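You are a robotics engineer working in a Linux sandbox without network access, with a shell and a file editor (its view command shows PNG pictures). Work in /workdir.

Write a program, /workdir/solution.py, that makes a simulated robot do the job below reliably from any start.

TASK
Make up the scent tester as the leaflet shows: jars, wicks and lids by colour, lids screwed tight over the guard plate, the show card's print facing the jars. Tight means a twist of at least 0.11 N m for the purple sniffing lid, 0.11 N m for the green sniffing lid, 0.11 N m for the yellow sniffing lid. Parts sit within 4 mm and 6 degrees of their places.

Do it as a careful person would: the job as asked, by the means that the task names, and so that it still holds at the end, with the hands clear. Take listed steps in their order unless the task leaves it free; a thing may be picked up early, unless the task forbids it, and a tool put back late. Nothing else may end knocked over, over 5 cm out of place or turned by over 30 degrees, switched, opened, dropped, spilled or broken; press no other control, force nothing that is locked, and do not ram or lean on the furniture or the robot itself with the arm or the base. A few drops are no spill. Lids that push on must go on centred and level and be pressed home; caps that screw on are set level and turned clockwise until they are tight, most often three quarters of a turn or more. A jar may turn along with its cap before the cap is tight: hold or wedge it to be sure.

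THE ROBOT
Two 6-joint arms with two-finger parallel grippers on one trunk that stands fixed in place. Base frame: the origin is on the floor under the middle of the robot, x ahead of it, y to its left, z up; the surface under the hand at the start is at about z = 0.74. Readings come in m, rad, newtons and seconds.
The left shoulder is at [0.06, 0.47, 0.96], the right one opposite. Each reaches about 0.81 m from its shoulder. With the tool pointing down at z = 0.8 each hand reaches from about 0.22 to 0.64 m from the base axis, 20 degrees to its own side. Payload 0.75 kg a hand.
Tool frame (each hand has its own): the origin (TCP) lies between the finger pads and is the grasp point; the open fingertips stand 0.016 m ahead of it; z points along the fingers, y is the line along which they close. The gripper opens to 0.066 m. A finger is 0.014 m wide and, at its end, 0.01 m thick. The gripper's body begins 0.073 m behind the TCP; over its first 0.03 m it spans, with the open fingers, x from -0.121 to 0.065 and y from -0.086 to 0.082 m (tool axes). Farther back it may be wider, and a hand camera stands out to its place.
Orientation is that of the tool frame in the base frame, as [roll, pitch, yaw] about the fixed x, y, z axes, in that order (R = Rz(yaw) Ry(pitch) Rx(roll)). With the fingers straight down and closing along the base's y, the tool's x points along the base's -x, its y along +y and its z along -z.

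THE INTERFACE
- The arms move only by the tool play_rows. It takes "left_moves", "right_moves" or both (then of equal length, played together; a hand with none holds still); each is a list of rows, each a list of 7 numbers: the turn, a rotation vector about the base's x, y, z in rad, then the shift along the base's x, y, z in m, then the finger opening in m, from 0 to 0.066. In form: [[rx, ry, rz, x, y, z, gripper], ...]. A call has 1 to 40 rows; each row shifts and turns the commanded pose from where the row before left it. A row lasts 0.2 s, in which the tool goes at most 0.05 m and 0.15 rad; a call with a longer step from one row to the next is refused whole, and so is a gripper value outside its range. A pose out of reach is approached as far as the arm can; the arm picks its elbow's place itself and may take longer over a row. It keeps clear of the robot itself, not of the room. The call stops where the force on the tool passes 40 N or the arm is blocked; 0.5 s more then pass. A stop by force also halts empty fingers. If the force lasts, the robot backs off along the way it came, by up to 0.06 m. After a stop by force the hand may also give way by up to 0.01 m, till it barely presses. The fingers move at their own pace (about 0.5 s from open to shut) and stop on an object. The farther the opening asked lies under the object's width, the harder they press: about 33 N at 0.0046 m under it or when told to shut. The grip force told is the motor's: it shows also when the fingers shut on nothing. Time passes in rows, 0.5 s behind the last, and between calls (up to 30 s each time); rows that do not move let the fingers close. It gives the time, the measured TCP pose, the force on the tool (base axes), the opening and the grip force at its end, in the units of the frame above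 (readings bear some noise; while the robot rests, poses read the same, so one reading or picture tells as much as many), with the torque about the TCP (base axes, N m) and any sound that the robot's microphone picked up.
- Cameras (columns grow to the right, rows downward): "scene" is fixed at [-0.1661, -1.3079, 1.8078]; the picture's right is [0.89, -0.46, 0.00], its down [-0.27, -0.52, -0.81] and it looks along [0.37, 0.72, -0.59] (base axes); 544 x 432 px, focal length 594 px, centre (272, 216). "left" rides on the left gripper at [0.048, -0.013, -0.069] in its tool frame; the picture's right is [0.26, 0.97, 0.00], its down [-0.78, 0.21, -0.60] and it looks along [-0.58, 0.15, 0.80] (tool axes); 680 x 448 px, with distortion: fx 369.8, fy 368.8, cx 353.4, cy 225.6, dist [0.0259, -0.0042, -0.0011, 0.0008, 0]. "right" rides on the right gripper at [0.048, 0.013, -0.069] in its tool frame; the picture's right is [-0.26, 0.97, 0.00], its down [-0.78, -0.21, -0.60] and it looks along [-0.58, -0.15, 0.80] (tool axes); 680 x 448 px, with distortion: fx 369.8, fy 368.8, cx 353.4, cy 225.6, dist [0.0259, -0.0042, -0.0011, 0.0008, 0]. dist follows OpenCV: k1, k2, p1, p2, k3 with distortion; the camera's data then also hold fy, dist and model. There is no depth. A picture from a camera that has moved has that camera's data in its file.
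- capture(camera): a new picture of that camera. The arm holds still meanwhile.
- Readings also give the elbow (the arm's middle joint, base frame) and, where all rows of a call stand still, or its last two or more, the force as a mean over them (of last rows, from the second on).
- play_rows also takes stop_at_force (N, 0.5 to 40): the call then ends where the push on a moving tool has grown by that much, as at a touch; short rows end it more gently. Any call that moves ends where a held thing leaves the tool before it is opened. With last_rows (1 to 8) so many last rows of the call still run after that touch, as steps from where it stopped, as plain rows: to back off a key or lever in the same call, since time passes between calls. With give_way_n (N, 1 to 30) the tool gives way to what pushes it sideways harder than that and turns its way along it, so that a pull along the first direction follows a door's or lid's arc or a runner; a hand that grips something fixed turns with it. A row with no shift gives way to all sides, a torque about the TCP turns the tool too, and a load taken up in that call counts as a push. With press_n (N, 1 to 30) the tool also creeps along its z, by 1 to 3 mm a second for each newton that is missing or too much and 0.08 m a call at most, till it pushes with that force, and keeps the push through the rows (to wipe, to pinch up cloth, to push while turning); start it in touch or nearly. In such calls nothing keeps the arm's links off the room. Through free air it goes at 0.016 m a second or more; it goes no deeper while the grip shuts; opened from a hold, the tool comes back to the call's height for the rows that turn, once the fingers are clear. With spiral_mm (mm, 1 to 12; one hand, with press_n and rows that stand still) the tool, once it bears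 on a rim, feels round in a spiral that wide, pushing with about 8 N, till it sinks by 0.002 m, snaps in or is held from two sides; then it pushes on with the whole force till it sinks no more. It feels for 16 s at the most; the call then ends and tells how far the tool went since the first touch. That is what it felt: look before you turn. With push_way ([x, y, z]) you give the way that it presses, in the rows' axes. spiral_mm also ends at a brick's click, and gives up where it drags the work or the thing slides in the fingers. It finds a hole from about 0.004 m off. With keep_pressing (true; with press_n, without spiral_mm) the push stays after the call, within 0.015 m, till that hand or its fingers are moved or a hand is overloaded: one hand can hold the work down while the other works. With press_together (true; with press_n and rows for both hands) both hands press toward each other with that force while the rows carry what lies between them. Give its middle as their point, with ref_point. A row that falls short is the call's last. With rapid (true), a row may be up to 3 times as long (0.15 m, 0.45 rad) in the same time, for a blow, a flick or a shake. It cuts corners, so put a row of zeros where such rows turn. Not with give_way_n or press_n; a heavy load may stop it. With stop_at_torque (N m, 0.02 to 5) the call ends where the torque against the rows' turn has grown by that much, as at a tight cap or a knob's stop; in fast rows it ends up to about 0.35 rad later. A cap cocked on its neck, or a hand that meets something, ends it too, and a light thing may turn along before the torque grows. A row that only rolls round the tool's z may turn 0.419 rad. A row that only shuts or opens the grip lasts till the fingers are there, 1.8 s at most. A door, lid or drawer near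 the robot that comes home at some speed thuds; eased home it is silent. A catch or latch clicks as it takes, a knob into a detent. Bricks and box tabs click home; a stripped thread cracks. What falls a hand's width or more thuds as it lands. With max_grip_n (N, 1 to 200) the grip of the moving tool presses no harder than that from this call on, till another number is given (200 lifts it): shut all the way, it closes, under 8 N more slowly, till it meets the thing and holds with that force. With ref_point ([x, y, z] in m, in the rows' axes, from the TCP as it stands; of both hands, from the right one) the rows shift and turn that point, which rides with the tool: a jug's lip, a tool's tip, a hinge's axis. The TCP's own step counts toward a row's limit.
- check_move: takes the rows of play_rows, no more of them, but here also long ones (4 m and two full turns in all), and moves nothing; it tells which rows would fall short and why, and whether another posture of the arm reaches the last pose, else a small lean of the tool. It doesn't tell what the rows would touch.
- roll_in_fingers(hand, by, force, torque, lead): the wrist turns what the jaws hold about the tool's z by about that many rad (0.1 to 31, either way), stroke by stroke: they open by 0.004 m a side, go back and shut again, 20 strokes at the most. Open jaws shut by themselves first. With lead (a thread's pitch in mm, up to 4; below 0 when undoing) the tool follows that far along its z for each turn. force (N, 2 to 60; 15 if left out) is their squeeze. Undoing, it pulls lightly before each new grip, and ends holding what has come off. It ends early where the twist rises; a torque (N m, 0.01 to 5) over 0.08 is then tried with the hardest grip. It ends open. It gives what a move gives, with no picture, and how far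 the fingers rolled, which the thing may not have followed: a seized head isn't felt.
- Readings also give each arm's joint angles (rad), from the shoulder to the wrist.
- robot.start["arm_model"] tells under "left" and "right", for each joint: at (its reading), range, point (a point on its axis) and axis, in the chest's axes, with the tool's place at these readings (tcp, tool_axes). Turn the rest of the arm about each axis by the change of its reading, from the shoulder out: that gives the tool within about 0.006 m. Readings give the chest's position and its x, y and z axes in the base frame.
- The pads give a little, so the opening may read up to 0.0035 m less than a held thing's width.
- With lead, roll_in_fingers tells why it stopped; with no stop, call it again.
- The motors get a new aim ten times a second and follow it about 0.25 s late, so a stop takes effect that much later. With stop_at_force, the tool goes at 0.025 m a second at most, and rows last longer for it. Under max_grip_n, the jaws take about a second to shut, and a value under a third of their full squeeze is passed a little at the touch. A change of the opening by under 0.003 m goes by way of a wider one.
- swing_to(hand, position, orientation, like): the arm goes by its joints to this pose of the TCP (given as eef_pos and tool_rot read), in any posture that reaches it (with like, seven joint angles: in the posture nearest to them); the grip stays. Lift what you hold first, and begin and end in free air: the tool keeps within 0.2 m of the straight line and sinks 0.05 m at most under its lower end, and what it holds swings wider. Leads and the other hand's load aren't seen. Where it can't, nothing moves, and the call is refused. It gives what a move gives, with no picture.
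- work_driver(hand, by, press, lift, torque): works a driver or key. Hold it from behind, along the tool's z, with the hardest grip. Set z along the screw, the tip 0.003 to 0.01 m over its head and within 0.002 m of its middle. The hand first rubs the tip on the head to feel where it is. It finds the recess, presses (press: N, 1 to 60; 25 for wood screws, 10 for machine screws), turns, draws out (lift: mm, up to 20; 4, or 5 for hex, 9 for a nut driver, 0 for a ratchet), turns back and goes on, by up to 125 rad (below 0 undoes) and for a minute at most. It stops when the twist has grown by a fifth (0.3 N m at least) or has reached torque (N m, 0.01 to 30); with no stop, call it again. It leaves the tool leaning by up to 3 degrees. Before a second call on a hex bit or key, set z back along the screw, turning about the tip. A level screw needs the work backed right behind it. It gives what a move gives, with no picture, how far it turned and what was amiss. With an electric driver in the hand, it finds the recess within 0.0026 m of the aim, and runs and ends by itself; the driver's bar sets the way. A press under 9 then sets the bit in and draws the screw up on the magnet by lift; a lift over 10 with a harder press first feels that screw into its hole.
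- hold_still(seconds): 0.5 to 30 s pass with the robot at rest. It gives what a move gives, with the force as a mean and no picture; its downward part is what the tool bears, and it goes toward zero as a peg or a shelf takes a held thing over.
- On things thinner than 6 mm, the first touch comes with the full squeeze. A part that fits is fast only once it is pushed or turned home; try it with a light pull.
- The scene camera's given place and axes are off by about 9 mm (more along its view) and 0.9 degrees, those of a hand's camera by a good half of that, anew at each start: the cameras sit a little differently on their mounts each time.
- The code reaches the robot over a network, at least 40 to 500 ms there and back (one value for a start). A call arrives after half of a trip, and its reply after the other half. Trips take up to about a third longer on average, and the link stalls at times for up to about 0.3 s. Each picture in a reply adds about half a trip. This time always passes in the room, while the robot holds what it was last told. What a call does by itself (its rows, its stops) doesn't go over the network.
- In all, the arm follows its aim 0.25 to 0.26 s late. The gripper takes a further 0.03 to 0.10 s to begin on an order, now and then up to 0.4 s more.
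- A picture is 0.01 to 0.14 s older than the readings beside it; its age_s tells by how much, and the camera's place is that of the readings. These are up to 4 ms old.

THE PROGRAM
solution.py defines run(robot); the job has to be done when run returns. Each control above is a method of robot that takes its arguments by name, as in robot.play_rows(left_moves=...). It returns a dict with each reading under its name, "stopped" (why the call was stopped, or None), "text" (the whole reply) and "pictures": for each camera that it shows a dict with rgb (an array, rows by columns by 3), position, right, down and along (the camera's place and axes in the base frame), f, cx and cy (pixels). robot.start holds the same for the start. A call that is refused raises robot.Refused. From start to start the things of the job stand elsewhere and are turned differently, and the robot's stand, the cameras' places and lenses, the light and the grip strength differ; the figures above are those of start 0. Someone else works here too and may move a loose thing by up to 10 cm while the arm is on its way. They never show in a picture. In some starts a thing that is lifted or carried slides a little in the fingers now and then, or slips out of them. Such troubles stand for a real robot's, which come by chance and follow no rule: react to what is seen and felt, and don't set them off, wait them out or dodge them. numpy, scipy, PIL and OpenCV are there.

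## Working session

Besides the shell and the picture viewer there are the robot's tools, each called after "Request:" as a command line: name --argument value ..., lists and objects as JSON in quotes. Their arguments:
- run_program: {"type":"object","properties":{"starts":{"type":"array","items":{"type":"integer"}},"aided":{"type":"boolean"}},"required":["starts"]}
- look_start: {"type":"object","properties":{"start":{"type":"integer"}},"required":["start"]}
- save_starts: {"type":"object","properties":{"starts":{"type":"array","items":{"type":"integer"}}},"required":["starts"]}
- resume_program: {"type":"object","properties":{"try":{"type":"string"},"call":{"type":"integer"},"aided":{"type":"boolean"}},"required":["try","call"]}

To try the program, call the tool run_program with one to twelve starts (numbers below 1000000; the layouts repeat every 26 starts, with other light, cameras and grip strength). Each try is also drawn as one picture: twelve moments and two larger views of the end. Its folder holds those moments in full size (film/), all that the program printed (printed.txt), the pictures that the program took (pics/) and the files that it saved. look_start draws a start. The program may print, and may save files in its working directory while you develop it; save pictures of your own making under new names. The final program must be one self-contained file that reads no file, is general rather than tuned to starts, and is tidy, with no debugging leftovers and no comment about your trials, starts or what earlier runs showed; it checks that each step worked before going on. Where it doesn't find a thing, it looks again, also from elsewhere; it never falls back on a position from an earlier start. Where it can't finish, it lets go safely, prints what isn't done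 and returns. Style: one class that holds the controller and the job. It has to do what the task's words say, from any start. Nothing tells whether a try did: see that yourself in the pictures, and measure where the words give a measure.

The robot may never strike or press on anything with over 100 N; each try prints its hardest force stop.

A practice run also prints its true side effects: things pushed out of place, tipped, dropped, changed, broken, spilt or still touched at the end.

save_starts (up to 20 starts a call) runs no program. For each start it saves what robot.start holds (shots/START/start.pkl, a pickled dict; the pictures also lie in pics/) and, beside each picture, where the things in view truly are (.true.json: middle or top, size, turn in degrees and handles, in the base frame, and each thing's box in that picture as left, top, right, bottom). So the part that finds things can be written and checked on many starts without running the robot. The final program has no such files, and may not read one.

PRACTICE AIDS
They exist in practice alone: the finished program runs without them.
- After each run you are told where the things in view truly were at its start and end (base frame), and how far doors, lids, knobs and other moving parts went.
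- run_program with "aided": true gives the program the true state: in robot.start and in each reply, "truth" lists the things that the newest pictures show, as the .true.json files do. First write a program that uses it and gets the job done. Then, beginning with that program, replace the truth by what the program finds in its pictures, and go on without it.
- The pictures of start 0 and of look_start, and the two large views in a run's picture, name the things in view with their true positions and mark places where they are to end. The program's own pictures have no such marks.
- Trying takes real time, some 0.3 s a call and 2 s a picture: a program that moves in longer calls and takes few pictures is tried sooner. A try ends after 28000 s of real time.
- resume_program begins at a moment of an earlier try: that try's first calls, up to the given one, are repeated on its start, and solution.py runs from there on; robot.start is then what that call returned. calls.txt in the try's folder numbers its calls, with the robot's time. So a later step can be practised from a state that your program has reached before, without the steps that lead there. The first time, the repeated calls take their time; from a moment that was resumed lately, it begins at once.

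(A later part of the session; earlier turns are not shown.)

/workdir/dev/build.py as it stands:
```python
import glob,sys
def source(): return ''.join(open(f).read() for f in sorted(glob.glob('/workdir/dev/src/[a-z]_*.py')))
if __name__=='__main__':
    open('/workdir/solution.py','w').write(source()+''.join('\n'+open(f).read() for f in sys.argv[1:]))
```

```bash
cd /workdir/dev; wc -l src/*.py hooks.py build.py; cat src/a_geom.py src/b_shapes.py
```

```text
  183 src/a_geom.py
  270 src/b_shapes.py
   96 src/c_pictures.py
  156 src/d_arms.py
  269 src/e_seeing.py
   98 src/f_calib.py
  163 src/g_plan.py
  267 src/h_handle.py
   85 hooks.py
    4 build.py
 1591 total
"""Makes up the scent tester: jars, wicks, guard plate, lids and show card.

Both arms first calibrate themselves on the tester base. Every part is then found, picked,
measured in the fingers, set in its place and checked by the two hand cameras.
Lengths are in metres, angles in radians, poses are 4 x 4 matrices in the base frame.
"""
from functools import lru_cache, partial
from itertools import product
from types import SimpleNamespace as Record

import cv2
import numpy as np
from scipy.ndimage import gaussian_filter1d
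from scipy.spatial import ConvexHull, cKDTree
from scipy.spatial.transform import Rotation

MM = 0.001
DEG = np.pi / 180
TABLE = 0.74
HANDS = ("left", "right")
OTHER = {"left": "right", "right": "left"}
OPEN = 0.066
BACK_OFF = 0.05     # the straight way of the tool to a thing and from it
HOVER = 0.008       # how far over its place a thing is lined up
DETOUR = 2.0        # the cost of a change of grasp on a thing's way
FULL_GRIP = 200     # N; no limit
LID_GRIP = 12       # N; the fingers slip on a tight lid well before its thread is harmed
TIGHT = 0.25        # N m at the wrist: the 0.11 that is asked, the wrist's own friction and a margin
UP = np.array([0.0, 0.0, 1.0])
inv = np.linalg.inv
norm = np.linalg.norm


# ---------------------------------------------------------------- poses

def shift(x=0.0, y=0.0, z=0.0):
    """Translation; like turn, it takes arrays and then gives a stack of poses."""
    xyz = np.stack(np.broadcast_arrays(x, y, z), -1)
    pose = np.tile(np.eye(4), xyz.shape[:-1] + (1, 1))
    pose[..., :3, 3] = xyz
    return pose


def turn(axis, angle):
    i, j = {"x": (1, 2), "y": (2, 0), "z": (0, 1)}[axis]
    pose = np.tile(np.eye(4), np.shape(angle) + (1, 1))
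    pose[..., i, i] = pose[..., j, j] = np.cos(angle)
    pose[..., j, i] = np.sin(angle)
    pose[..., i, j] = -np.sin(angle)
    return pose


def motion(step):
    """Pose from a rotation vector and a translation."""
    pose = shift(*np.moveaxis(step[..., 3:], -1, 0))
    pose[..., :3, :3] = Rotation.from_rotvec(step[..., :3].reshape(-1, 3)).as_matrix().reshape(*step.shape[:-1], 3, 3)
    return pose


def as_step(pose):
    vector = Rotation.from_matrix(pose[..., :3, :3].reshape(-1, 3, 3)).as_rotvec().reshape(*pose.shape[:-2], 3)
    return np.concatenate([vector, pose[..., :3, 3]], -1)


def difference(goal, pose):
    """Turn and shift, in base axes, that lead from pose to goal."""
    step = as_step(goal @ inv(pose))
    step[..., 3:] = goal[..., :3, 3] - pose[..., :3, 3]
    return step


def stepped(pose, step):
    """The pose that a turn and shift, in base axes, lead to."""
    result = motion(step) @ pose
    result[..., :3, 3] = pose[..., :3, 3] + step[..., 3:]
    return result


def apply(pose, points):
    return np.asarray(points) @ np.swapaxes(pose[..., :3, :3], -1, -2) + pose[..., None, :3, 3]


def heading(pose):
    return np.arctan2(-pose[0, 1], pose[1, 1])


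def footing(pose, height=None):
    """The upright frame at a pose's origin, or at another height."""
    return shift(*pose[:2, 3], pose[2, 3] if height is None else height) @ turn("z", heading(pose))


def about(point, pose):
    """A motion that is carried out about a point, in base axes."""
    return shift(*point) @ pose @ shift(*-np.asarray(point))


def grid(*axes):
    return [a.ravel() for a in np.meshgrid(*axes, indexing="ij")]


def pointing_down(azimuth, tilt):
    """Tool orientation with the camera looking along azimuth and the fingers tilted that way."""
    return turn("z", azimuth) @ turn("y", np.pi - np.asarray(tilt))


def backed_off(tool, distance=BACK_OFF):
    """The tool drawn back from its work, half along its fingers and half upward."""
    way = UP - tool[..., :3, 2]
    return shift(*np.moveaxis(distance * way / norm(way, axis=-1, keepdims=True), -1, 0)) @ tool


# ---------------------------------------------------------------- the arms

SIDE = {"left": 1.0, "right": -1.0}
UPPER_ARM, ELBOW_BEND = np.hypot(0.3, 0.06), np.arctan2(0.06, 0.3)
FOREARM, HAND_LENGTH = 0.3, 0.1997
JOINT_LOW = np.array([-2.1, -1.66, ELBOW_BEND + 0.32, -2.1, 0.19, -2.96])
JOINT_HIGH = np.array([2.1, 1.2, 2.76, 2.1, 2.16, 2.96])
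JOINT_EASE = np.array([1.2, 1.5, 3, 5, 5.5, 5.5]) * 1e-3  # smaller moves need less lead
JOINT_STILL = np.array([1.2, 4, 3, 2, 1.5, 4]) * 1e-3     # moves too small to be worth making
JOINT_STRIDE = np.array([8, 4, 8, 12, 15, 20]) * 1e-3     # the size of an easy correction
BIAS_LIMIT = np.array([0.02] * 3 + [0.008] * 3)           # how far a command may be trimmed
CALIBRATION_SPREAD = np.array([0.01] * 3 + [0.005] * 3 + [0.04] * 6 + [0.02] * 3 + [0.007] * 3)
SIGHTING_NOISE = np.array([0.002] * 3 + [0.0003] * 3)


def shoulder(hand):
    return shift(0.06, 0.47 * SIDE[hand], 0.96)


def forward(hand, joints):
    """Tool pose relative to the shoulder."""
    q, s = np.moveaxis(joints, -1, 0), -SIDE[hand]
    return (turn("z", s * q[0]) @ turn("y", q[1] + ELBOW_BEND) @ shift(z=UPPER_ARM)
            @ turn("y", q[2] - ELBOW_BEND) @ shift(z=FOREARM) @ turn("z", s * q[3])
            @ turn("y", q[4]) @ turn("z", s * q[5]) @ shift(z=HAND_LENGTH))


def inverse(hand, pose):
    """Joints for a tool pose relative to the shoulder; out of reach, the elbow comes out straight."""
    s = -SIDE[hand]
    x, y, z = np.moveaxis(pose[..., :3, 3] - HAND_LENGTH * pose[..., :3, 2], -1, 0)
    cosine = (x * x + y * y + z * z - UPPER_ARM ** 2 - FOREARM ** 2) / (2 * UPPER_ARM * FOREARM)
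    elbow, waist = np.arccos(np.clip(cosine, -1, 1)), np.arctan2(y, x)
    lean = np.arctan2(np.hypot(x, y), z) - np.arctan2(FOREARM * np.sin(elbow), UPPER_ARM + FOREARM * np.cos(elbow))
    wrist = turn("y", -lean - elbow) @ turn("z", -waist) @ pose
    return np.stack([s * waist, lean - ELBOW_BEND, elbow + ELBOW_BEND,
                     s * np.arctan2(wrist[..., 1, 2], wrist[..., 0, 2]), np.arccos(np.clip(wrist[..., 2, 2], -1, 1)),
                     s * np.arctan2(wrist[..., 2, 1], -wrist[..., 2, 0])], -1)


def lags(joints):
    """How far the joints rest from their aims: by a sag, and by friction's play either way of it."""
    _, lean, elbow, _, wrist, _ = joints
    load = UPPER_ARM * np.sin(lean + ELBOW_BEND) + FOREARM * np.sin(lean + elbow) + 0.06 * np.sin(lean + elbow + wrist)
    return np.array([[0.5, 61.5 * load - 5, 6.5, -0.5, 1.5, 0.5], [3, 32.5 * load + 5, 5, 2.5, 4.5, 5]]) * 1e-3


def aimed(mount, orientation, target, distance):
    """Tool pose in which the camera sees a target at a distance, just clear of the fingertips."""
    sight = mount @ turn("x", 0.2) @ shift(z=distance)
    return shift(*target) @ shift(*np.moveaxis(-(orientation @ sight)[..., :3, 3], -1, 0)) @ orientation


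def joint_margin(joints):
    return np.minimum(joints - JOINT_LOW, JOINT_HIGH - joints).min(-1)


def azimuth_from(hand, point):
    return np.arctan2(*(point - shoulder(hand)[:3, 3])[1::-1])


def read_tool(reply, hand):
    pose = shift(*reply[hand + "_eef_pos"])
    pose[:3, :3] = Rotation.from_euler("xyz", reply[hand + "_tool_rot"]).as_matrix()
    return pose


def read_camera(picture):
    pose = shift(*picture["position"])
    axes = np.array([picture["right"], picture["down"], picture["along"]]).T
    pose[:3, :3] = Rotation.from_matrix(axes).as_matrix()
    return pose


# ---------------------------------------------------------------- shapes (sizes in mm, origin under the middle)

COLOURS = ("purple", "green", "yellow")
POCKET_X = dict(zip(COLOURS, (-66, 0, 66)))
POCKET_Y, POCKET_FLOOR, BASE_TOP = -10, 11.7, 28
SLOT_Y, SLOT_FLOOR = 58, 12
JAR_SHOULDER, JAR_TOP, JAR_BORE = 43, 60.8, 11.4
RIM = POCKET_FLOOR + JAR_TOP
THREAD_START, THREAD_END, THREAD_PITCH = 66.7, 61, 2.8
CARD_IN_HOLDER = 6
ROUND = 24      # the symmetry that stands for a round thing


def ring(half_x, half_y, z, corner=0.0, middle=(0, 0)):
    """Counter-clockwise corners of a rounded rectangle."""
    arc = np.linspace(0, np.pi / 2, 8 if corner > 5 else 3 if corner else 1)
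    points = [(middle[0] + sx * (half_x - corner) + corner * np.cos(a + k * np.pi / 2),
               middle[1] + sy * (half_y - corner) + corner * np.sin(a + k * np.pi / 2), z)
              for k, (sx, sy) in enumerate([(1, 1), (-1, 1), (-1, -1), (1, -1)]) for a in arc]
    return np.array(points) * MM


def block(half_x, half_y, low, high, corner=0.0, bevel=0.0, place=np.eye(4)):
    """An upright rounded box or cylinder, with its corners and bounding planes."""
    inner = max(corner - bevel, 0.0)
    corners = apply(place, np.vstack([ring(half_x, half_y, z, corner) for z in (low + bevel, high - bevel)]
                                     + [ring(half_x - bevel, half_y - bevel, z, inner) for z in (low, high)]))
    corners = np.unique(corners.round(7), axis=0)
    hull = ConvexHull(corners)
    return Record(corners=corners, hull=hull, planes=np.unique(hull.equations.round(5), axis=0), corner=corner * MM,
                  frame=inv(place @ shift(z=(low + high) / 2 * MM)), half=np.array([half_x, half_y, (high - low) / 2]) * MM)


def edge(start, end, inward, front, back, colour, piece=0):
    """Samples of an edge that shows to an eye before the plane front and behind the plane back.

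    Its colour, or else the brighter side, lies inward."""
    length = norm(end - start)
    count = int(length / 0.003) + 1 if length > 0.0015 else 0
    return [(start + (end - start) * (k + 0.5) / count, (end - start) / length, inward, front, back, colour, piece)
            for k in range(count)]


def outline(pieces, colour):
    samples = []
    for index, piece in enumerate(pieces):
        hull = piece.hull
        for face, (corners, neighbours) in enumerate(zip(hull.simplices, hull.neighbors)):
            for k, other in enumerate(neighbours):
                front, back = hull.equations[[face, other], :3]
                if front @ back < 0.9999:
                    samples += edge(*hull.points[np.delete(corners, k)], -front - back, front, back, colour, index)
    return samples


def border(points, colour, inside=True, slopes=(-9, 9), piece=0):
    """Edges of a level ring; each shows while the eye lies outward of it by a slope within slopes."""
    samples = []
    for start, end in zip(points, np.roll(points, -1, 0)):
        outward = np.cross(end - start, UP) / max(norm(end - start), 1e-9)
        samples += edge(start, end, -outward if inside else outward,
                        outward - slopes[0] * UP, outward - slopes[1] * UP, colour, piece)
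    return samples


def probes(colour, weight, xs, ys, zs):
    """Points that should (weight above 0) or should not show a colour."""
    return colour, weight, np.stack(grid(xs, ys, zs), -1) * MM


def filling(pieces, colour):
    """Probes just under the surface of a plainly coloured thing."""
    points = []
    for piece in pieces:
        half, corner = piece.half / MM - 2, max(piece.corner / MM - 2, 0)
        points += [apply(inv(piece.frame), ring(*half[:2], z, corner)[::4 if corner > 5 else 1]) for z in (-half[2], 0, half[2])]
    return [(colour, 1.0, np.vstack(points))]


def shape(pieces, edges=(), fill=(), symmetry=1, cell=8, face=None):
    """symmetry: how many turns about z look alike; cell: the step of a coarse search; face: the printed side."""
    names = ("point", "tangent", "inward", "front", "back", "colour", "piece")
    edges = Record(**{name: np.array(column) for name, column in zip(names, zip(*edges))})
    corners = np.vstack([piece.corners for piece in pieces])
    return Record(pieces=pieces, edges=edges, fill=fill, symmetry=symmetry, cell=cell * MM, face=face, corners=corners,
                  alike=turn("z", np.arange(symmetry) * 2 * np.pi / symmetry))


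def base_shape():
    rim = ring(99, 65, BASE_TOP)
    edges = border(rim, "pale", slopes=(-9, 0)) + border(ring(98.5, 64.5, BASE_TOP), "bright", slopes=(0.3, 9))
    edges += border(ring(82, 3.05, BASE_TOP, middle=(0, SLOT_Y)), "bright", False, (0.9, 9))
    edges += border(ring(81, 2, 26.4, middle=(0, SLOT_Y)), "bright", False, (-9, 0.3))
    fill = [probes("pale", 1.5, (-90, -33, 33, 90), (-35, 5, 45), [BASE_TOP]),
            probes("pale", -0.4, (-70, 0, 70), (-95, 95), [14]), probes("pale", -0.4, (-125, 125), (-40, 0, 40), [14])]
    for colour, x in POCKET_X.items():
        middle = (x, POCKET_Y)
        edges += border(ring(27, 9, BASE_TOP, middle=(x, -53)), colour)
        edges += border(ring(22.5, 22.5, BASE_TOP, middle=middle), "bright", False, (1.2, 9))
        edges += border(ring(20.6, 20.6, 25.8, middle=middle), "bright", False, (0.05, 0.6))
        edges += border(ring(20.6, 20.6, 25.8, middle=middle), "bright", False, (-9, -0.25))
        edges += border(ring(20.6, 20.6, POCKET_FLOOR, middle=middle), "bright", True, (-2, -0.25))
        fill.append(probes(colour, 1.0, (x - 21, x - 7, x + 7, x + 21), (-57, -49), [BASE_TOP]))
    return shape([block(99, 65, 0, BASE_TOP)], edges, fill)


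def jar_shape(colour):
    pieces = [block(20, 20, 0, JAR_SHOULDER, 1.6, 0.5), block(14.7, 14.7, JAR_SHOULDER, JAR_TOP, 14.7, 0.3)]
    bore = border(ring(JAR_BORE, JAR_BORE, JAR_TOP, JAR_BORE), "plain", False, piece=1)
    return shape(pieces, outline(pieces, colour) + bore, filling(pieces, colour), 4, 7)


def round_shape(colour, radius, height, bevel):
    pieces = [block(radius, radius, 0, height, radius, bevel)]
    return shape(pieces, outline(pieces, colour), filling(pieces, colour), ROUND, 4)


def plate_shape():
    edges = border(ring(95, 24.5, 14), "plain")
    for x in POCKET_X.values():
        edges += border(ring(16, 16, 14, 16, (x, 0)), "plain", False)
    fill = [probes("grey", 1.0, (-89, -42, -24, 24, 42, 89), (-18, 0, 18), [14]),
            probes("grey", -0.5, (-70, -62, -4, 4, 62, 70), (-4, 4), [14]),
            probes("grey", -0.3, (-80, -40, 0, 40, 80), (-32, 32), [14]), probes("grey", -0.2, (-103, 103), (-12, 12), [14])]
    return shape([block(95, 24.5, 0, 14)], edges, fill, 2)


def card_shape():
    """The print faces -y."""
    edges = []
    for side, colour in ((-1, "teal"), (1, "plain")):
        corners = np.array([(-80, 0, 0), (80, 0, 0), (80, 0, 110), (-80, 0, 110)]) * MM + (0, side * 1.5 * MM, 0)
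        normal = np.array([0.0, side, 0.0])
        for start, end in zip(corners, np.roll(corners, -1, 0)):
            edges += edge(start, end, (0, side * 1.5 * MM, 55 * MM) - (start + end) / 2, normal, -normal, colour)
    fill = [probes("teal", 1.0, (-75, -40, 0, 40, 75), [0], (25, 50, 105)),
            probes("teal", -0.3, (-87, 87), [0], (30, 65, 100)), probes("teal", -0.3, (-60, 0, 60), [0], (10, 117))]
    return shape([block(80, 1.5, 0, 110)], edges, fill, face=np.array([0, -1.0, 0]))


def leaflet_shape():
    """A board that leans back, toward +y, from its foot."""
    lean = turn("x", -30 * DEG)
    along = (-205, -195, -180, -100, 0, 100, 180, 195, 205)
    colour, weight, face = probes("pale", 1.0, along, [0], (8, 16, 26))
    fill = [(colour, weight, apply(lean, face)), probes("table", 1.0, along, (-6, -14), [0]),
            probes("table", 0.3, (-218, 218), (-6, 3), [0])]
    pieces = [block(210, 1.5, 0, 305, place=lean)]
    return shape(pieces, outline(pieces, "plain"), fill)


def neighbour_shape():
    """The room that the next work place takes up, toward +y: its goods and its own leaflet."""
    return shape([block(300, 200, 0, 65, place=shift(y=0.2)),
                  block(1.5, 200, 0, 305, place=shift(0.18, 0.25) @ turn("y", 30 * DEG))])


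# Cuts through a finger: z, half width, inner and outer face beyond half the opening.
FINGER = [(17, 6, 0.3, 2.7), (-41, 22, 5, 24), (-47, 28, 5, 24.5), (-52, 30, 6, 25), (-72, 24, 7, 25)]
# Boxes of the gripper's body as x, y and z ranges: rail, camera, spare camera, its stalk, wrist.
BODY = [(-38, 30, -78, 78, -108, -72), (28, 65, -26, 26, -96, -68), (-121, -76, -33, 33, -138, -94),
        (-76, -25, -20, 20, -138, -112), (-34, 30, -36, 36, -225, -108)]


def finger_corners(opening):
    cuts = [[np.array([(sx * width, side * (opening / 2 / MM + y), z) for sx in (-1, 1) for y in faces]) * MM
             for z, width, *faces in FINGER] for side in (-1, 1)]
    return [np.vstack(pair) for finger in cuts for pair in zip(finger, finger[1:])]


def body_corners():
    return [np.stack(grid(box[0:2], box[2:4], box[4:6]), -1) * MM for box in BODY]


@lru_cache(maxsize=None)
def hand_points(opening):
    """Points all over the hand, each with the room that it needs beyond its own place."""
    cuts = [[np.interp(-z, [-cut[0] for cut in FINGER], column) for column in zip(*FINGER)]
            for z in (17, 8, -3, -15, -28, -41, -52, -70)]
    points = [(sx * width, side * (opening / 2 / MM + y), z, max(0, -z / 20))
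              for z, width, *faces in cuts for y in faces for sx in (-1, 0, 1) for side in (-1, 1)]
    for box in BODY:
        axes = [np.linspace(low, high, int((high - low) / 26) + 2) for low, high in zip(box[::2], box[1::2])]
        points += list(zip(*grid(*axes, [6])))
    return np.array(points) * MM


def clearance(points, pose, pieces):
    """Distance of points from a thing, below 0 inside it."""
    distance = np.inf
    for piece in pieces:
        local = abs(apply(piece.frame @ inv(pose), points)) - piece.half
        flat = local[..., :2] + piece.corner
        side = norm(np.maximum(flat, 0), axis=-1) + np.minimum(flat.max(-1), 0) - piece.corner
        outside = np.hypot(np.maximum(side, 0), np.maximum(local[..., 2], 0))
        distance = np.minimum(distance, outside + np.minimum(np.maximum(side, local[..., 2]), 0))
    return distance


def pierces(eye, points, piece, limit):
    """Which rays from the eye, followed up to limit times the way to their points, cut a piece."""
    start = piece.planes[:, :3] @ eye + piece.planes[:, 3] + 0.0003
    closing = (eye - points) @ piece.planes[:, :3].T
    cut = start / np.where(abs(closing) < 1e-9, 1e-9, closing)
    enter = np.where(closing > -1e-9, cut, 0).max(1)
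    return np.maximum(enter, 0) < np.where(closing <= -1e-9, cut, limit).min(1, initial=limit)


# ---------------------------------------------------------------- the things and the ways to hold them

PINCH = 11 * MM     # how far ahead of the TCP the pads bear
TILTS = np.arange(-30, 53, 7.5) * DEG


def grasps(form, xs, y, z, azimuths, width, opening, cost=0.0, skews=(0,), stiffness=5):
    """Tool poses, in a thing's frame, that pinch it at a place.

    Grasps of one family are the same but for the thing's symmetry, or for a skew of the fingers
    that the thing gives in to when it is lifted."""
    copy, x, azimuth, tilt, skew = grid(range(form.symmetry), xs, azimuths, TILTS, skews)
    lift = 3 * abs(np.sin(tilt)) + (opening / 2 - 4) * abs(np.sin(skew * DEG)) * (z < 12)
    place = form.alike[copy] @ shift(x * MM, y * MM, z * MM) @ turn("z", azimuth * DEG)
    hand = pointing_down(0, tilt) @ shift(z=-PINCH)
    return dict(pick=shift(z=lift * MM) @ place @ turn("x", skew * DEG) @ hand, held=shift(z=lift * MM) @ place @ hand,
                family=np.c_[x, 0 * x + y, 0 * x + z, azimuth, tilt], square=skew == 0,
                cost=cost + (tilt / 0.55) ** 2 + (x / 60) ** 2 + (skew / stiffness) ** 2,
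                width=np.full(len(x), width * MM), opening=np.full(len(x), opening * MM))


def make_things():
    """All things by name; the parts stand in the order of the leaflet."""
    things = {}

    def add(name, colour, form, holds=(), home=(0, 0, 0), meets=0, let_go=None, rests=(np.eye(4),)):
        """home: where a part ends on the base; meets, let_go: its height as it first touches there, and as it is let go.

        rests: the ways in which it may lie on the table."""
        sets = [grasps(form, *hold) for hold in holds]
        table = Record(**{key: np.concatenate([one[key] for one in sets]) for key in sets[0]}) if sets else None
        if sets:
            table.family = np.unique(table.family, axis=0, return_inverse=True)[1].ravel()
        let_go = let_go or home[2]
        things[name] = Record(name=name, kind=name.split()[-1], colour=colour, shape=form, grasps=table, rests=rests,
                              home=shift(*np.array(home) * MM), drop=(let_go - home[2]) * MM, guide=(meets - let_go) * MM,
                              pose=None, seat=None, turned=0.0, tight=False)

    def toppled(radius, height):
        return np.eye(4), shift(z=radius * MM) @ turn("y", np.pi / 2) @ shift(z=-height / 2 * MM)
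    add("base", "pale", base_shape())
    add("leaflet", "pale", leaflet_shape())
    add("holder", "wood", shape([block(90, 30, 0, 6), block(86, 9, 6, 24)]))
    for hand in HANDS:
        add(hand + " neighbour", "any", neighbour_shape())
    for colour, x in POCKET_X.items():
        add(colour + " jar", colour, jar_shape(colour), [([0], 0, 29, [0], 40, 54), ([0], 0, 52, range(0, 90, 15), 29.4, 46, 2.5)],
            (x, POCKET_Y, POCKET_FLOOR), BASE_TOP, rests=toppled(20, JAR_TOP))
    for colour, x in POCKET_X.items():
        add(colour + " wick", colour, round_shape(colour, 9.5, 42.4, 1), [([0], 0, 37, [0], 19, 36)],
            (x, POCKET_Y, 27.2), RIM, RIM - 27, toppled(9.5, 42.4))
    add("plate", "grey", plate_shape(),
        [(range(-45, 46, 15), 0, 9.5, [0], 49, 64), ((-66, 0, 66), 20.2, 9, (0, 180), 8.5, 19, 1.0, range(-30, 31, 5), 25)],
        (0, POCKET_Y, 45), RIM - 9.6)
    for colour, x in POCKET_X.items():
        add(colour + " lid", colour, round_shape(colour, 19.3, 15.8, 0.3), [([0], 0, 9.5, [0], 39, 54)],
            (x, POCKET_Y, THREAD_END), RIM, THREAD_START)
    add("card", "teal", card_shape(), [(range(-66, 67, 22), 0, 94, (0, 180), 3, 24, 0.0, range(-12, 13, 3))],
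        (0, SLOT_Y, SLOT_FLOOR), BASE_TOP, rests=[shift(z=CARD_IN_HOLDER * MM)])
    return things
```

```bash
cd /workdir/dev; cat src/d_arms.py src/e_seeing.py
```

```text
class ScentTester:
    """The controller of the two arms and the job that they do. A hitch in any step raises RuntimeError."""

    def __init__(self, robot):
        self.robot = robot
        self.reply = robot.start
        self.things = make_things()
        self.parts = [thing for thing in self.things.values() if thing.grasps]
        self.base = self.things["base"]
        self.unsurveyed = True
        self.arms = {}
        for hand in HANDS:
            tool = read_tool(robot.start, hand)
            joints = inverse(hand, inv(shoulder(hand)) @ tool)
            mount = inv(tool) @ read_camera(robot.start["pictures"][hand])
            self.arms[hand] = Record(joints=joints, aim=joints, bias=np.zeros(6), width=OPEN, opening=OPEN,
                                     given_mount=mount, mount=mount, root=shoulder(hand), offsets=np.zeros(6),
                                     white=np.full(3, 170.0), calibrated=False, held=None, grip=None, gripped=0.0)

    # ------------------------------------------------------------ moving

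    def take_over(self):
        """Commands each arm to the pose that it reads, so that its aim is known from then on."""
        start = self.robot.start
        for hand in HANDS:
            self.note(self.robot.swing_to(hand=hand, position=start[hand + "_eef_pos"], orientation=start[hand + "_tool_rot"],
                                          like=start[hand + "_joint angles"]))

    def tool(self, hand, joints=None):
        """Where the tool truly is at these joint readings."""
        arm = self.arms[hand]
        return arm.root @ forward(hand, (arm.joints if joints is None else joints) + arm.offsets)

    def joints_for(self, hand, pose):
        arm = self.arms[hand]
        return inverse(hand, inv(arm.root) @ pose) - arm.offsets

    def note(self, reply):
        self.reply = reply
        for hand, arm in self.arms.items():
            arm.joints = inverse(hand, inv(shoulder(hand)) @ read_tool(reply, hand))
            arm.opening = reply[hand + "_opening"]
            if arm.held:
                arm.held.pose = self.tool(hand) @ arm.grip

    def play(self, hand, aims, rest=2, **options):
        """Commands a row of joint aims."""
        arm = self.arms[hand]
        poses = forward(hand, np.array([arm.aim, *aims]))
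        rows = []
        for step in difference(poses[1:], poses[:-1]) if len(aims) else []:
            count = int(max(norm(step[:3]) / 0.145, norm(step[3:]) / 0.048)) + 1
            rows += [[*(step / count).tolist(), arm.width]] * count
        rows += [[0.0] * 6 + [arm.width]] * rest
        for first in range(0, len(rows), 40):
            self.note(self.robot.play_rows(**{hand + "_moves": rows[first:first + 40]}, **options))
            if self.reply["stopped"]:
                arm.aim, arm.bias = arm.joints, np.zeros(6)
                raise RuntimeError(f"the {hand} arm was stopped: {self.reply['stopped']}")
        if len(aims):
            arm.aim = aims[-1]
        if arm.held and arm.opening < arm.gripped - min(0.008, arm.gripped / 2):
            raise RuntimeError(f"the {arm.held.name} has slipped from the fingers")

    def follow(self, hand, waypoints, pace=0.04, free=True):
        """Moves through joint waypoints, aiming past each by the joints' friction.

        In free air, a share of the error that is left is taken as a bias of the commanded pose."""
        arm = self.arms[hand]
        aims, last = [], arm.joints
        sag, play = lags(last)
        lead = np.clip((arm.aim + sag - last) / play, -1, 1) * (0.5, 0.7, 0.5, 0.5, 0.5, 0.5)
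        for joints in np.clip(waypoints, JOINT_LOW - 0.06, JOINT_HIGH + 0.06):
            change = joints - last
            lead = np.where(abs(change) > 1e-4, np.tanh(change / JOINT_EASE), lead)
            step = difference(*forward(hand, np.array([joints, last])))
            count = int(max(norm(step[3:]), 0.3 * norm(step[:3]), 0.2 * abs(change).max()) / pace) + 1
            for target in np.linspace(last, joints, count + 1)[1:]:
                sag, play = lags(target)
                aims.append(target + lead * play - sag)
            last = joints
        self.play(hand, aims)
        if free:
            bias = np.clip(arm.bias + 0.3 * difference(*forward(hand, np.array([arm.joints, last]))), -BIAS_LIMIT, BIAS_LIMIT)
            arm.aim, arm.bias = inverse(hand, stepped(forward(hand, arm.aim), bias - arm.bias)), bias

    def correction(self, hand, goal, point):
        """Joints that bring a point of the tool to its place at goal, sparing joints that need hardly move."""
        joints = self.arms[hand].joints
        weight = 1 / np.array([0.01, 0.01, 0.005, 0.0003, 0.0003, 0.001])
        target, probe = goal @ shift(*point), np.vstack([np.zeros(6), 1e-5 * np.eye(6)])
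        scale = JOINT_STRIDE * max(1.0, abs(self.joints_for(hand, goal) - joints).max() / 0.01)
        free, change = np.ones(6, bool), np.zeros(6)
        for sweep in range(5):
            errors = difference(target, self.tool(hand, joints + change + probe) @ shift(*point)) * weight
            slope = (errors[0] - errors[1:]).T / 1e-5 * free
            change = change + np.linalg.solve(slope.T @ slope + np.diag(scale ** -2.0), slope.T @ errors[0] - change / scale ** 2)
            if sweep in (2, 3):
                free &= abs(change) > JOINT_STILL
                change = change * free
        return joints + change

    def error(self, hand, goal, point=(0, 0, 0)):
        return difference(goal @ shift(*point), self.tool(hand) @ shift(*point))

    def settle(self, hand, goal, point, tolerance, height=2.5 * MM, tries=4):
        """Brings a point of the tool to its place at goal, by as many corrections as it takes."""
        for _ in range(tries):
            error = self.error(hand, goal, point)
            if (norm(error[3:5]) < tolerance and abs(error[5]) < height
                    and norm(error[:2]) < 25 * tolerance and abs(error[2]) < 10 * tolerance):
                break
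            self.follow(hand, [self.correction(hand, goal, point)], pace=0.015)
        if norm(self.error(hand, goal, point)[3:]) > 0.008:
            raise RuntimeError(f"the {hand} hand doesn't get to where it should")

    def slide(self, hand, goal, pace=0.012, free=True):
        """Moves the tool to goal on a straight line."""
        start = self.tool(hand)
        count = int(norm(goal[:3, 3] - start[:3, 3]) / 0.015) + 1
        steps = difference(goal, start) * np.linspace(0, 1, count + 1)[1:, None]
        self.follow(hand, self.joints_for(hand, stepped(start, steps)), pace, free)

    def relax(self, hand):
        """Takes back whatever push the arm's aim puts on the things that it touches."""
        arm = self.arms[hand]
        self.play(hand, [arm.joints - lags(arm.joints)[0]], rest=1)

    def fingers(self, hand, width, force=FULL_GRIP):
        self.arms[hand].width = width
        self.play(hand, [], rest=2 if force == FULL_GRIP else 5, max_grip_n=force)

    def travel(self, hand, goal):
        """Moves through free air to a tool pose, over whatever is in the way."""
        arm = self.arms[hand]
        end = np.clip(self.joints_for(hand, goal), JOINT_LOW - 0.01, JOINT_HIGH + 0.01)
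        ends, points, ways = self.tool(hand, np.array([arm.joints, end])), self.moving_points(hand), []
        for height in (0, 0.85, 0.88, 0.92, 0.96, 1.0, 1.05):
            rise = height - ends[:, 2, 3]
            raised = np.clip(self.joints_for(hand, shift(z=rise) @ ends), JOINT_LOW + 0.05, JOINT_HIGH - 0.05)[rise > 0.005]
            way = np.array([arm.joints, *raised, end])
            samples = np.vstack([np.linspace(a, b, int(abs(b - a).max() / 0.05) + 2) for a, b in zip(way, way[1:])])
            gaps = self.gaps(self.tool(hand, samples), points, arm.held, self.hand_cloud(OTHER[hand]))
            shortfall = (np.minimum(gaps[[0, -1]].min(0) - MM, 0.025) - gaps.min(0)).max()
            ways.append((shortfall, way))
            if shortfall <= 0:
                break
        way = min(ways, key=lambda entry: entry[0])[1]
        self.follow(hand, np.repeat(way[1:], 2, 0), pace=0.03 if arm.held else 0.04)

    def park(self, hand):
        goal = shift(0.25, 0.42 * SIDE[hand], 1.02) @ pointing_down(0, 0)
        if norm(self.error(hand, goal)[3:]) > 0.05:
            self.travel(hand, goal)

    # ------------------------------------------------------------ seeing

    def look(self, hand):
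        """A picture by a hand's camera, with its colours sorted and the robot masked out."""
        picture = self.robot.capture(camera=hand)["pictures"][hand]
        view = Record(hand=hand, raw=picture["rgb"], joints=self.arms[hand].joints, distortion=picture["dist"],
                      focal=np.array([picture["f"], picture["fy"]]), centre=np.array([picture["cx"], picture["cy"]]) - 0.5)
        self.develop(view)
        return view

    def develop(self, view):
        arm = self.arms[view.hand]
        tool = self.tool(view.hand, view.joints)
        view.camera = tool @ arm.mount
        view.rgb = view.raw * (170 / arm.white).astype(np.float32)
        view.maps = colour_maps(view.rgb)
        solids = [(tool, corners) for corners in finger_corners(arm.opening)]
        other = OTHER[view.hand]
        solids += [(self.tool(other), corners) for corners in finger_corners(self.arms[other].opening) + body_corners()]
        hidden = silhouette(view, solids, 6)
        if not arm.calibrated:
            dark = cv2.morphologyEx((view.raw.max(2) < 42).astype(np.uint8), cv2.MORPH_OPEN, np.ones((9, 9)))
            hidden |= cv2.dilate(dark, np.ones((11, 11))) > 0
        view.open = np.pad(~hidden[4:-4, 4:-4], 4).astype(np.float32)

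    def others(self, ignored):
        return [thing for thing in self.things.values() if thing.pose is not None and thing is not ignored]

    def bystanders(self, thing):
        return [other for other in self.others(thing) if other.kind != "neighbour"]

    def holder_of(self, thing):
        return next((hand for hand, arm in self.arms.items() if arm.held is thing), None)

    def loose_parts(self):
        return [part for part in self.parts if part.pose is not None and part.seat is None and not self.holder_of(part)]

    def visible_edges(self, thing, pose, view):
        """Indices of the edge samples that the view should show, and which of them lie before their own colour."""
        edges = thing.shape.edges
        eye = (inv(pose) @ view.camera)[:3, 3]
        sight = eye - edges.point
        index = np.flatnonzero(((sight * edges.front).sum(1) > 0) & ((sight * edges.back).sum(1) < 0))
        index = index[sample(view.open, pixels_of(view, pose, edges.point[index])) > 0.9]
        sight = sight[index] / norm(sight[index], axis=1, keepdims=True)
        across = np.cross(sight, edges.tangent[index])
        across *= np.sign((across * edges.inward[index]).sum(1, keepdims=True)) / (norm(across, axis=1, keepdims=True) + 1e-9)
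        beside = edges.point[index] - 1.5 * MM * across
        hidden, faint = np.zeros((2, len(index)), bool)
        for other in [thing] + self.bystanders(thing):
            local = np.eye(4) if other is thing else inv(other.pose) @ pose
            start, points = apply(local, [eye])[0], apply(local, beside)
            alike, solid = edges.colour[index] == other.colour, np.ones(len(index), bool)
            if other.kind == "jar" and thing.kind == "wick":
                inner = apply(local, edges.point[index])
                mouth = inner + (start - inner) * (JAR_TOP * MM - inner[:, 2:]) / (start[2] - inner[:, 2:])
                solid = norm(mouth[:, :2], axis=1) > (JAR_BORE - 0.5) * MM
            for number, piece in enumerate(other.shape.pieces):
                middle = piece.corners.mean(0) - start
                near = norm(np.cross(sight @ local[:3, :3].T, middle), axis=1) < norm(piece.half) + 0.002
                near &= (edges.piece[index] != number) if other is thing else True
                for flags, rows, limit in ((hidden, near & solid, 0.985), (hidden if other is thing else faint, near & alike, 9.0)):
                    if rows.any():
                        flags[rows] |= pierces(start, points[rows], piece, limit)
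        return index[~hidden], faint[~hidden]

    def fit(self, thing, views, start, spread, pivot=None, reaches=(14, 8, 4, 2.5, 2)):
        """Lays a thing's edges on those in the views. spread: how far it may turn and shift about pivot.

        Gives the pose, the number of edge samples that were met and expected, and the share of the two."""
        pivot = footing(start) if pivot is None else pivot
        edges, inner, step = thing.shape.edges, inv(pivot) @ start, np.zeros(6)
        for reach in reaches:
            pose, traces, expected = pivot @ motion(step) @ inner, [], 0
            for view in views:
                index, faint = self.visible_edges(thing, pose, view)
                if reach > 4 and (~faint).sum() >= 12:
                    index, faint = index[~faint], faint[~faint]
                expected += len(index) - 0.4 * faint.sum()
                if len(index):
                    local = inv(view.camera) @ pose
                    found, normals, good = trace_edges(
                        view, apply(local, edges.point[index]), edges.tangent[index] @ local[:3, :3].T,
                        edges.inward[index] @ local[:3, :3].T, np.where(faint, "plain", edges.colour[index]), reach)
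                    traces.append((view, apply(inner, edges.point[index[good]]), found[good], normals[good], index[good]))
            if not traces:
                return Record(pose=start, share=0.0, met=0, expected=0)
            for scale in (reach / 2, reach / 4, reach / 6, reach / 6):
                misses, slopes = [], []
                for view, points, found, normals, _ in traces:
                    local, moved = inv(view.camera) @ pivot, apply(motion(step), points)
                    seen = apply(local, moved)
                    misses.append(((found - project(view, seen)) * normals).sum(1))
                    pull = normals * view.focal / seen[:, 2:]
                    pull = np.c_[pull, -(pull * seen[:, :2]).sum(1) / seen[:, 2]] @ local[:3, :3]
                    slopes.append(np.c_[np.cross(moved - step[3:], pull), pull])
                miss, slope = np.concatenate(misses), np.vstack(slopes)
                weighted = slope.T / (1 + (miss / scale) ** 2) / max(1.0, scale) ** 2
                information = weighted @ slope + np.diag(spread ** -2.0)
                step = step + np.linalg.solve(information, weighted @ miss - step / spread ** 2)
        met = int((abs(miss) < 1.0).sum())
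        return Record(pose=pivot @ motion(step) @ inner, share=met / max(expected, met), met=met, expected=expected,
                      doubt=np.sqrt(np.diag(inv(information))), miss=miss, traces=traces)

    def evidence(self, thing, view, colour):
        """+1 where the view shows the colour, -1 where it doesn't, 0 where other things or the robot explain it."""
        shown = view.maps[colour] > 0
        unknown = np.zeros_like(shown)
        for other in self.bystanders(thing):
            covered = silhouette(view, [(other.pose, piece.corners) for piece in other.shape.pieces], 2)
            alike = other.colour == colour or {other.colour, colour} == {"pale", "grey"} or other.kind == "leaflet"
            unknown |= covered if alike else covered & ~shown
            if other.kind == "base" and colour in COLOURS:
                unknown |= silhouette(view, [(other.pose, ring(28, 10, BASE_TOP, middle=(POCKET_X[colour], -53)))], 2)
        return cv2.blur(np.where(unknown, 0, np.where(shown, 1, -1)).astype(np.float32) * view.open, (3, 3))

    def candidates(self, thing, views, rest, low, high, count=3):
        """Likely poses of a thing that stands as rest says, with x, y and yaw between low and high."""
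        form = thing.shape
        maps = [{colour: self.evidence(thing, view, colour) for colour, _, _ in form.fill} for view in views]

        def score(places, fill):
            poses, total = shift(places[:, 0], places[:, 1], TABLE) @ turn("z", places[:, 2]) @ rest, 0.0
            for view, shown in zip(views, maps):
                merit = sum(weight * sample(shown[colour], pixels_of(view, poses, points)).mean(1) for colour, weight, points in fill)
                if form.face is not None:
                    merit *= ((view.camera[:3, 3] - poses[:, :3, 3]) * (poses[:, :3, :3] @ form.face)).sum(1) > 0
                total += merit
            return total
        span = high[2] - low[2]
        yaws = low[2] + np.linspace(0, span, int(span * max(norm(piece.half) for piece in form.pieces) / 0.014) + 1, endpoint=False)
        x, y = grid(np.arange(low[0], high[0], form.cell), np.arange(low[1], high[1], form.cell))
        colour, _, points = form.fill[0]
        heart = apply(rest, points).mean(0) * (0, 0, 1) + np.stack(grid((-0.6, 0.6), (-0.6, 0.6), [0]), -1) * (
            0.04 if thing.kind == "plate" else form.cell)
        glimpsed = sum(sample(shown[colour], pixels_of(view, shift(x, y, TABLE), heart)).max(1) > 0.5
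                       for view, shown in zip(views, maps)) > 0
        if not glimpsed.any():
            return []
        places = np.array([np.c_[x[glimpsed], y[glimpsed], np.full(glimpsed.sum(), yaw)] for yaw in yaws])
        sparse = [(colour, weight, points[::1 + len(points) // 9]) for colour, weight, points in form.fill]
        scores = np.concatenate([score(row, sparse) for row in places])
        places, results = places.reshape(-1, 3), []
        for _ in range(count + 2):
            place = places[scores.argmax()]
            turned = abs((places[:, 2] - place[2] + span / 2) % span - span / 2)
            scores[(norm(places[:, :2] - place[:2], axis=1) < 0.02) & (turned < 0.5)] = -np.inf
            for size in (0.6, 0.5, 0.3, 0.15):
                trials = place + np.stack(grid(*[(0, -size, size)] * 3), -1) * (form.cell, form.cell, span / len(yaws))
                merits = score(trials, form.fill)
                place = trials[merits.argmax()]
            if all(norm((place - other) * (1, 1, 0.05)) > 0.005 for _, other in results):
                results.append((merits.max(), place))
        return [shift(*place[:2], TABLE) @ turn("z", place[2]) @ rest
                for merit, place in sorted(results, key=lambda result: -result[0])[:count] if merit > 0.2]

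    def put(self, thing, pose):
        """Notes where a thing is, and with it, whatever goes along."""
        thing.pose, hand = pose, self.holder_of(thing)
        if hand:
            self.arms[hand].grip = inv(self.tool(hand)) @ pose
        elif thing is self.base:
            for part in self.parts:
                if part.seat is not None:
                    part.pose = None if pose is None else pose @ part.seat
        elif thing.seat is not None:
            thing.seat = None if pose is None else inv(self.base.pose) @ pose
        elif thing.kind == "card" and pose is not None:
            self.things["holder"].pose = footing(pose, TABLE)

    def locate(self, thing, views, low=(0.29, -0.55), high=(0.8, 0.45)):
        """Seeks a thing on the table in these views; tells whether it was found."""
        if thing.kind == "leaflet":
            low, high = (0.6, -0.3), (0.9, 0.2)
        fits = []
        for number, rest in enumerate(thing.rests):
            yaws = (-1.8, -1.35) if thing.kind == "leaflet" else (0, 2 * np.pi / (1 if number else thing.shape.symmetry))
            for pose in self.candidates(thing, views, rest, (*low, yaws[0]), (*high, yaws[1]), 5 if thing.kind == "leaflet" else 3):
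                self.put(thing, pose)
                fits.append(self.fit(thing, views, pose, IN_HOLDER if thing.kind == "card" else ON_TABLE))
            best = max(fits, key=lambda fit: fit.met * fit.share, default=None)
            if best and best.share > 0.7 and best.met > 20:
                break
        found = best is not None and best.share > 0.35 and best.met > 20
        self.put(thing, best.pose if found else None)
        self.unsurveyed |= not found
        return found

    def survey_poses(self, hand, attempt):
        side, mount = SIDE[hand], self.arms[hand].mount
        aside = about((0.45, 0, 0), turn("z", (0, 0.35, -0.35)[attempt]))
        for (x, y), azimuth, tilt in (((0.44, 0.06), -0.6, 0.1), ((0.43, 0.27), -0.1, -0.1), ((0.6, 0.1), -0.8, 0.15),
                                      ((0.6, 0.26), 0.5, 0.15)):
            yield aside @ aimed(mount, pointing_down(azimuth * side, tilt), (x, y * side - 0.04, TABLE), 0.38)

    def survey(self):
        """Looks over the table, from one place after another, till everything that stands on it is found."""
        sought = [self.base, self.things["card"], self.things["leaflet"]] + [
            part for kind in ("jar", "lid", "wick", "plate") for part in self.parts if part.kind == kind]
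        sought = [thing for thing in sought if thing.seat is None and not self.holder_of(thing)]
        for attempt in range(3):
            views = []
            for hand in HANDS:
                if not self.arms[hand].held:
                    self.park(OTHER[hand])
                    for pose in self.survey_poses(hand, attempt):
                        self.travel(hand, pose)
                        views.append(self.look(hand))
            for thing in sought:
                if thing.pose is not None and thing.kind != "leaflet":
                    fit = self.fit(thing, views, thing.pose, IN_HOLDER if thing.kind == "card" else ON_TABLE)
                    self.put(thing, fit.pose if fit.share > 0.35 or fit.expected < 20 else None)
            if all([self.locate(thing, views) for thing in sought if thing.pose is None]):
                break
        self.unsurveyed = False
        for hand in HANDS:
            side, zone = SIDE[hand], self.things[hand + " neighbour"]
            reaches = [(apply(part.pose, part.shape.corners)[:, 1] * side).max() + 0.05 for part in self.loose_parts()]
            reach = max(reaches + [0.3 if zone.pose is None else zone.pose[1, 3] * side])
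            zone.pose = shift(0.55, reach * side, TABLE) @ np.diag([1, side, 1, 1])

    def watch(self, view):
        """Makes sure that the loose parts close to the camera are still at their places."""
        for part in self.loose_parts():
            colour, _, points = part.shape.fill[0]
            pixels = pixels_of(view, part.pose, points)
            bare = sample(view.open * (view.maps[colour] == 0), pixels).mean()
            if part.kind != "card" and bare > 0.7 and norm(part.pose[:3, 3] - view.camera[:3, 3]) < 0.3:
                if sample(self.evidence(part, view, colour), pixels).mean() < -0.7:
                    middle = part.pose[:2, 3]
                    self.locate(part, [view], middle - 0.13, middle + 0.13)
                    raise RuntimeError(f"the {part.name} isn't where it was")

    def sight(self, thing, view, spread=NEAR):
        """Measures a thing anew from close by, where it should be."""
        if thing.shape.symmetry == ROUND and thing.pose[2, 2] > 0.9:
            spread = spread * (1, 1, 0.01, 1, 1, 1)
        fit = self.fit(thing, [view], thing.pose, spread)
        if fit.expected < 8:
            return
        if fit.share > 0.5:
            self.put(thing, fit.pose)
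            return
        if not self.holder_of(thing):
            middle, thing.seat = thing.pose[:2, 3], None
            self.locate(thing, [view], middle - 0.13, middle + 0.13)
        raise RuntimeError(f"the {thing.name} isn't where it was")

    def second_view(self, hand):
        """A picture by a hand that looks on, placed by the base that it shows."""
        view = self.look(hand)
        fit = self.fit(self.base, [view], self.base.pose, OTHER_EYE)
        if fit.share > 0.5:
            view.camera = self.base.pose @ inv(fit.pose) @ view.camera
        return view

    def measure_held(self, hand, views):
        """Finds how the held thing lies in the fingers."""
        thing, pivot, fits = self.arms[hand].held, self.tool(hand) @ shift(z=PINCH), []
        for swing, x, z in [(0, 0, 0)] + list(product((0, -0.15, 0.15, -0.3, 0.3), (0, -0.005, 0.005), (0.002, 0.008))):
            start = pivot @ shift(x, 0, z) @ turn("y", swing) @ inv(pivot) @ thing.pose
            fits.append(self.fit(thing, views, start, IN_FINGERS, pivot))
            if fits[-1].share > 0.8 - 0.005 * len(fits):
                break
        best = max(fits, key=lambda fit: fit.met * fit.share)
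        if best.share < 0.45:
            raise RuntimeError(f"the {thing.name} can't be made out in the fingers")
        self.put(thing, best.pose)
```

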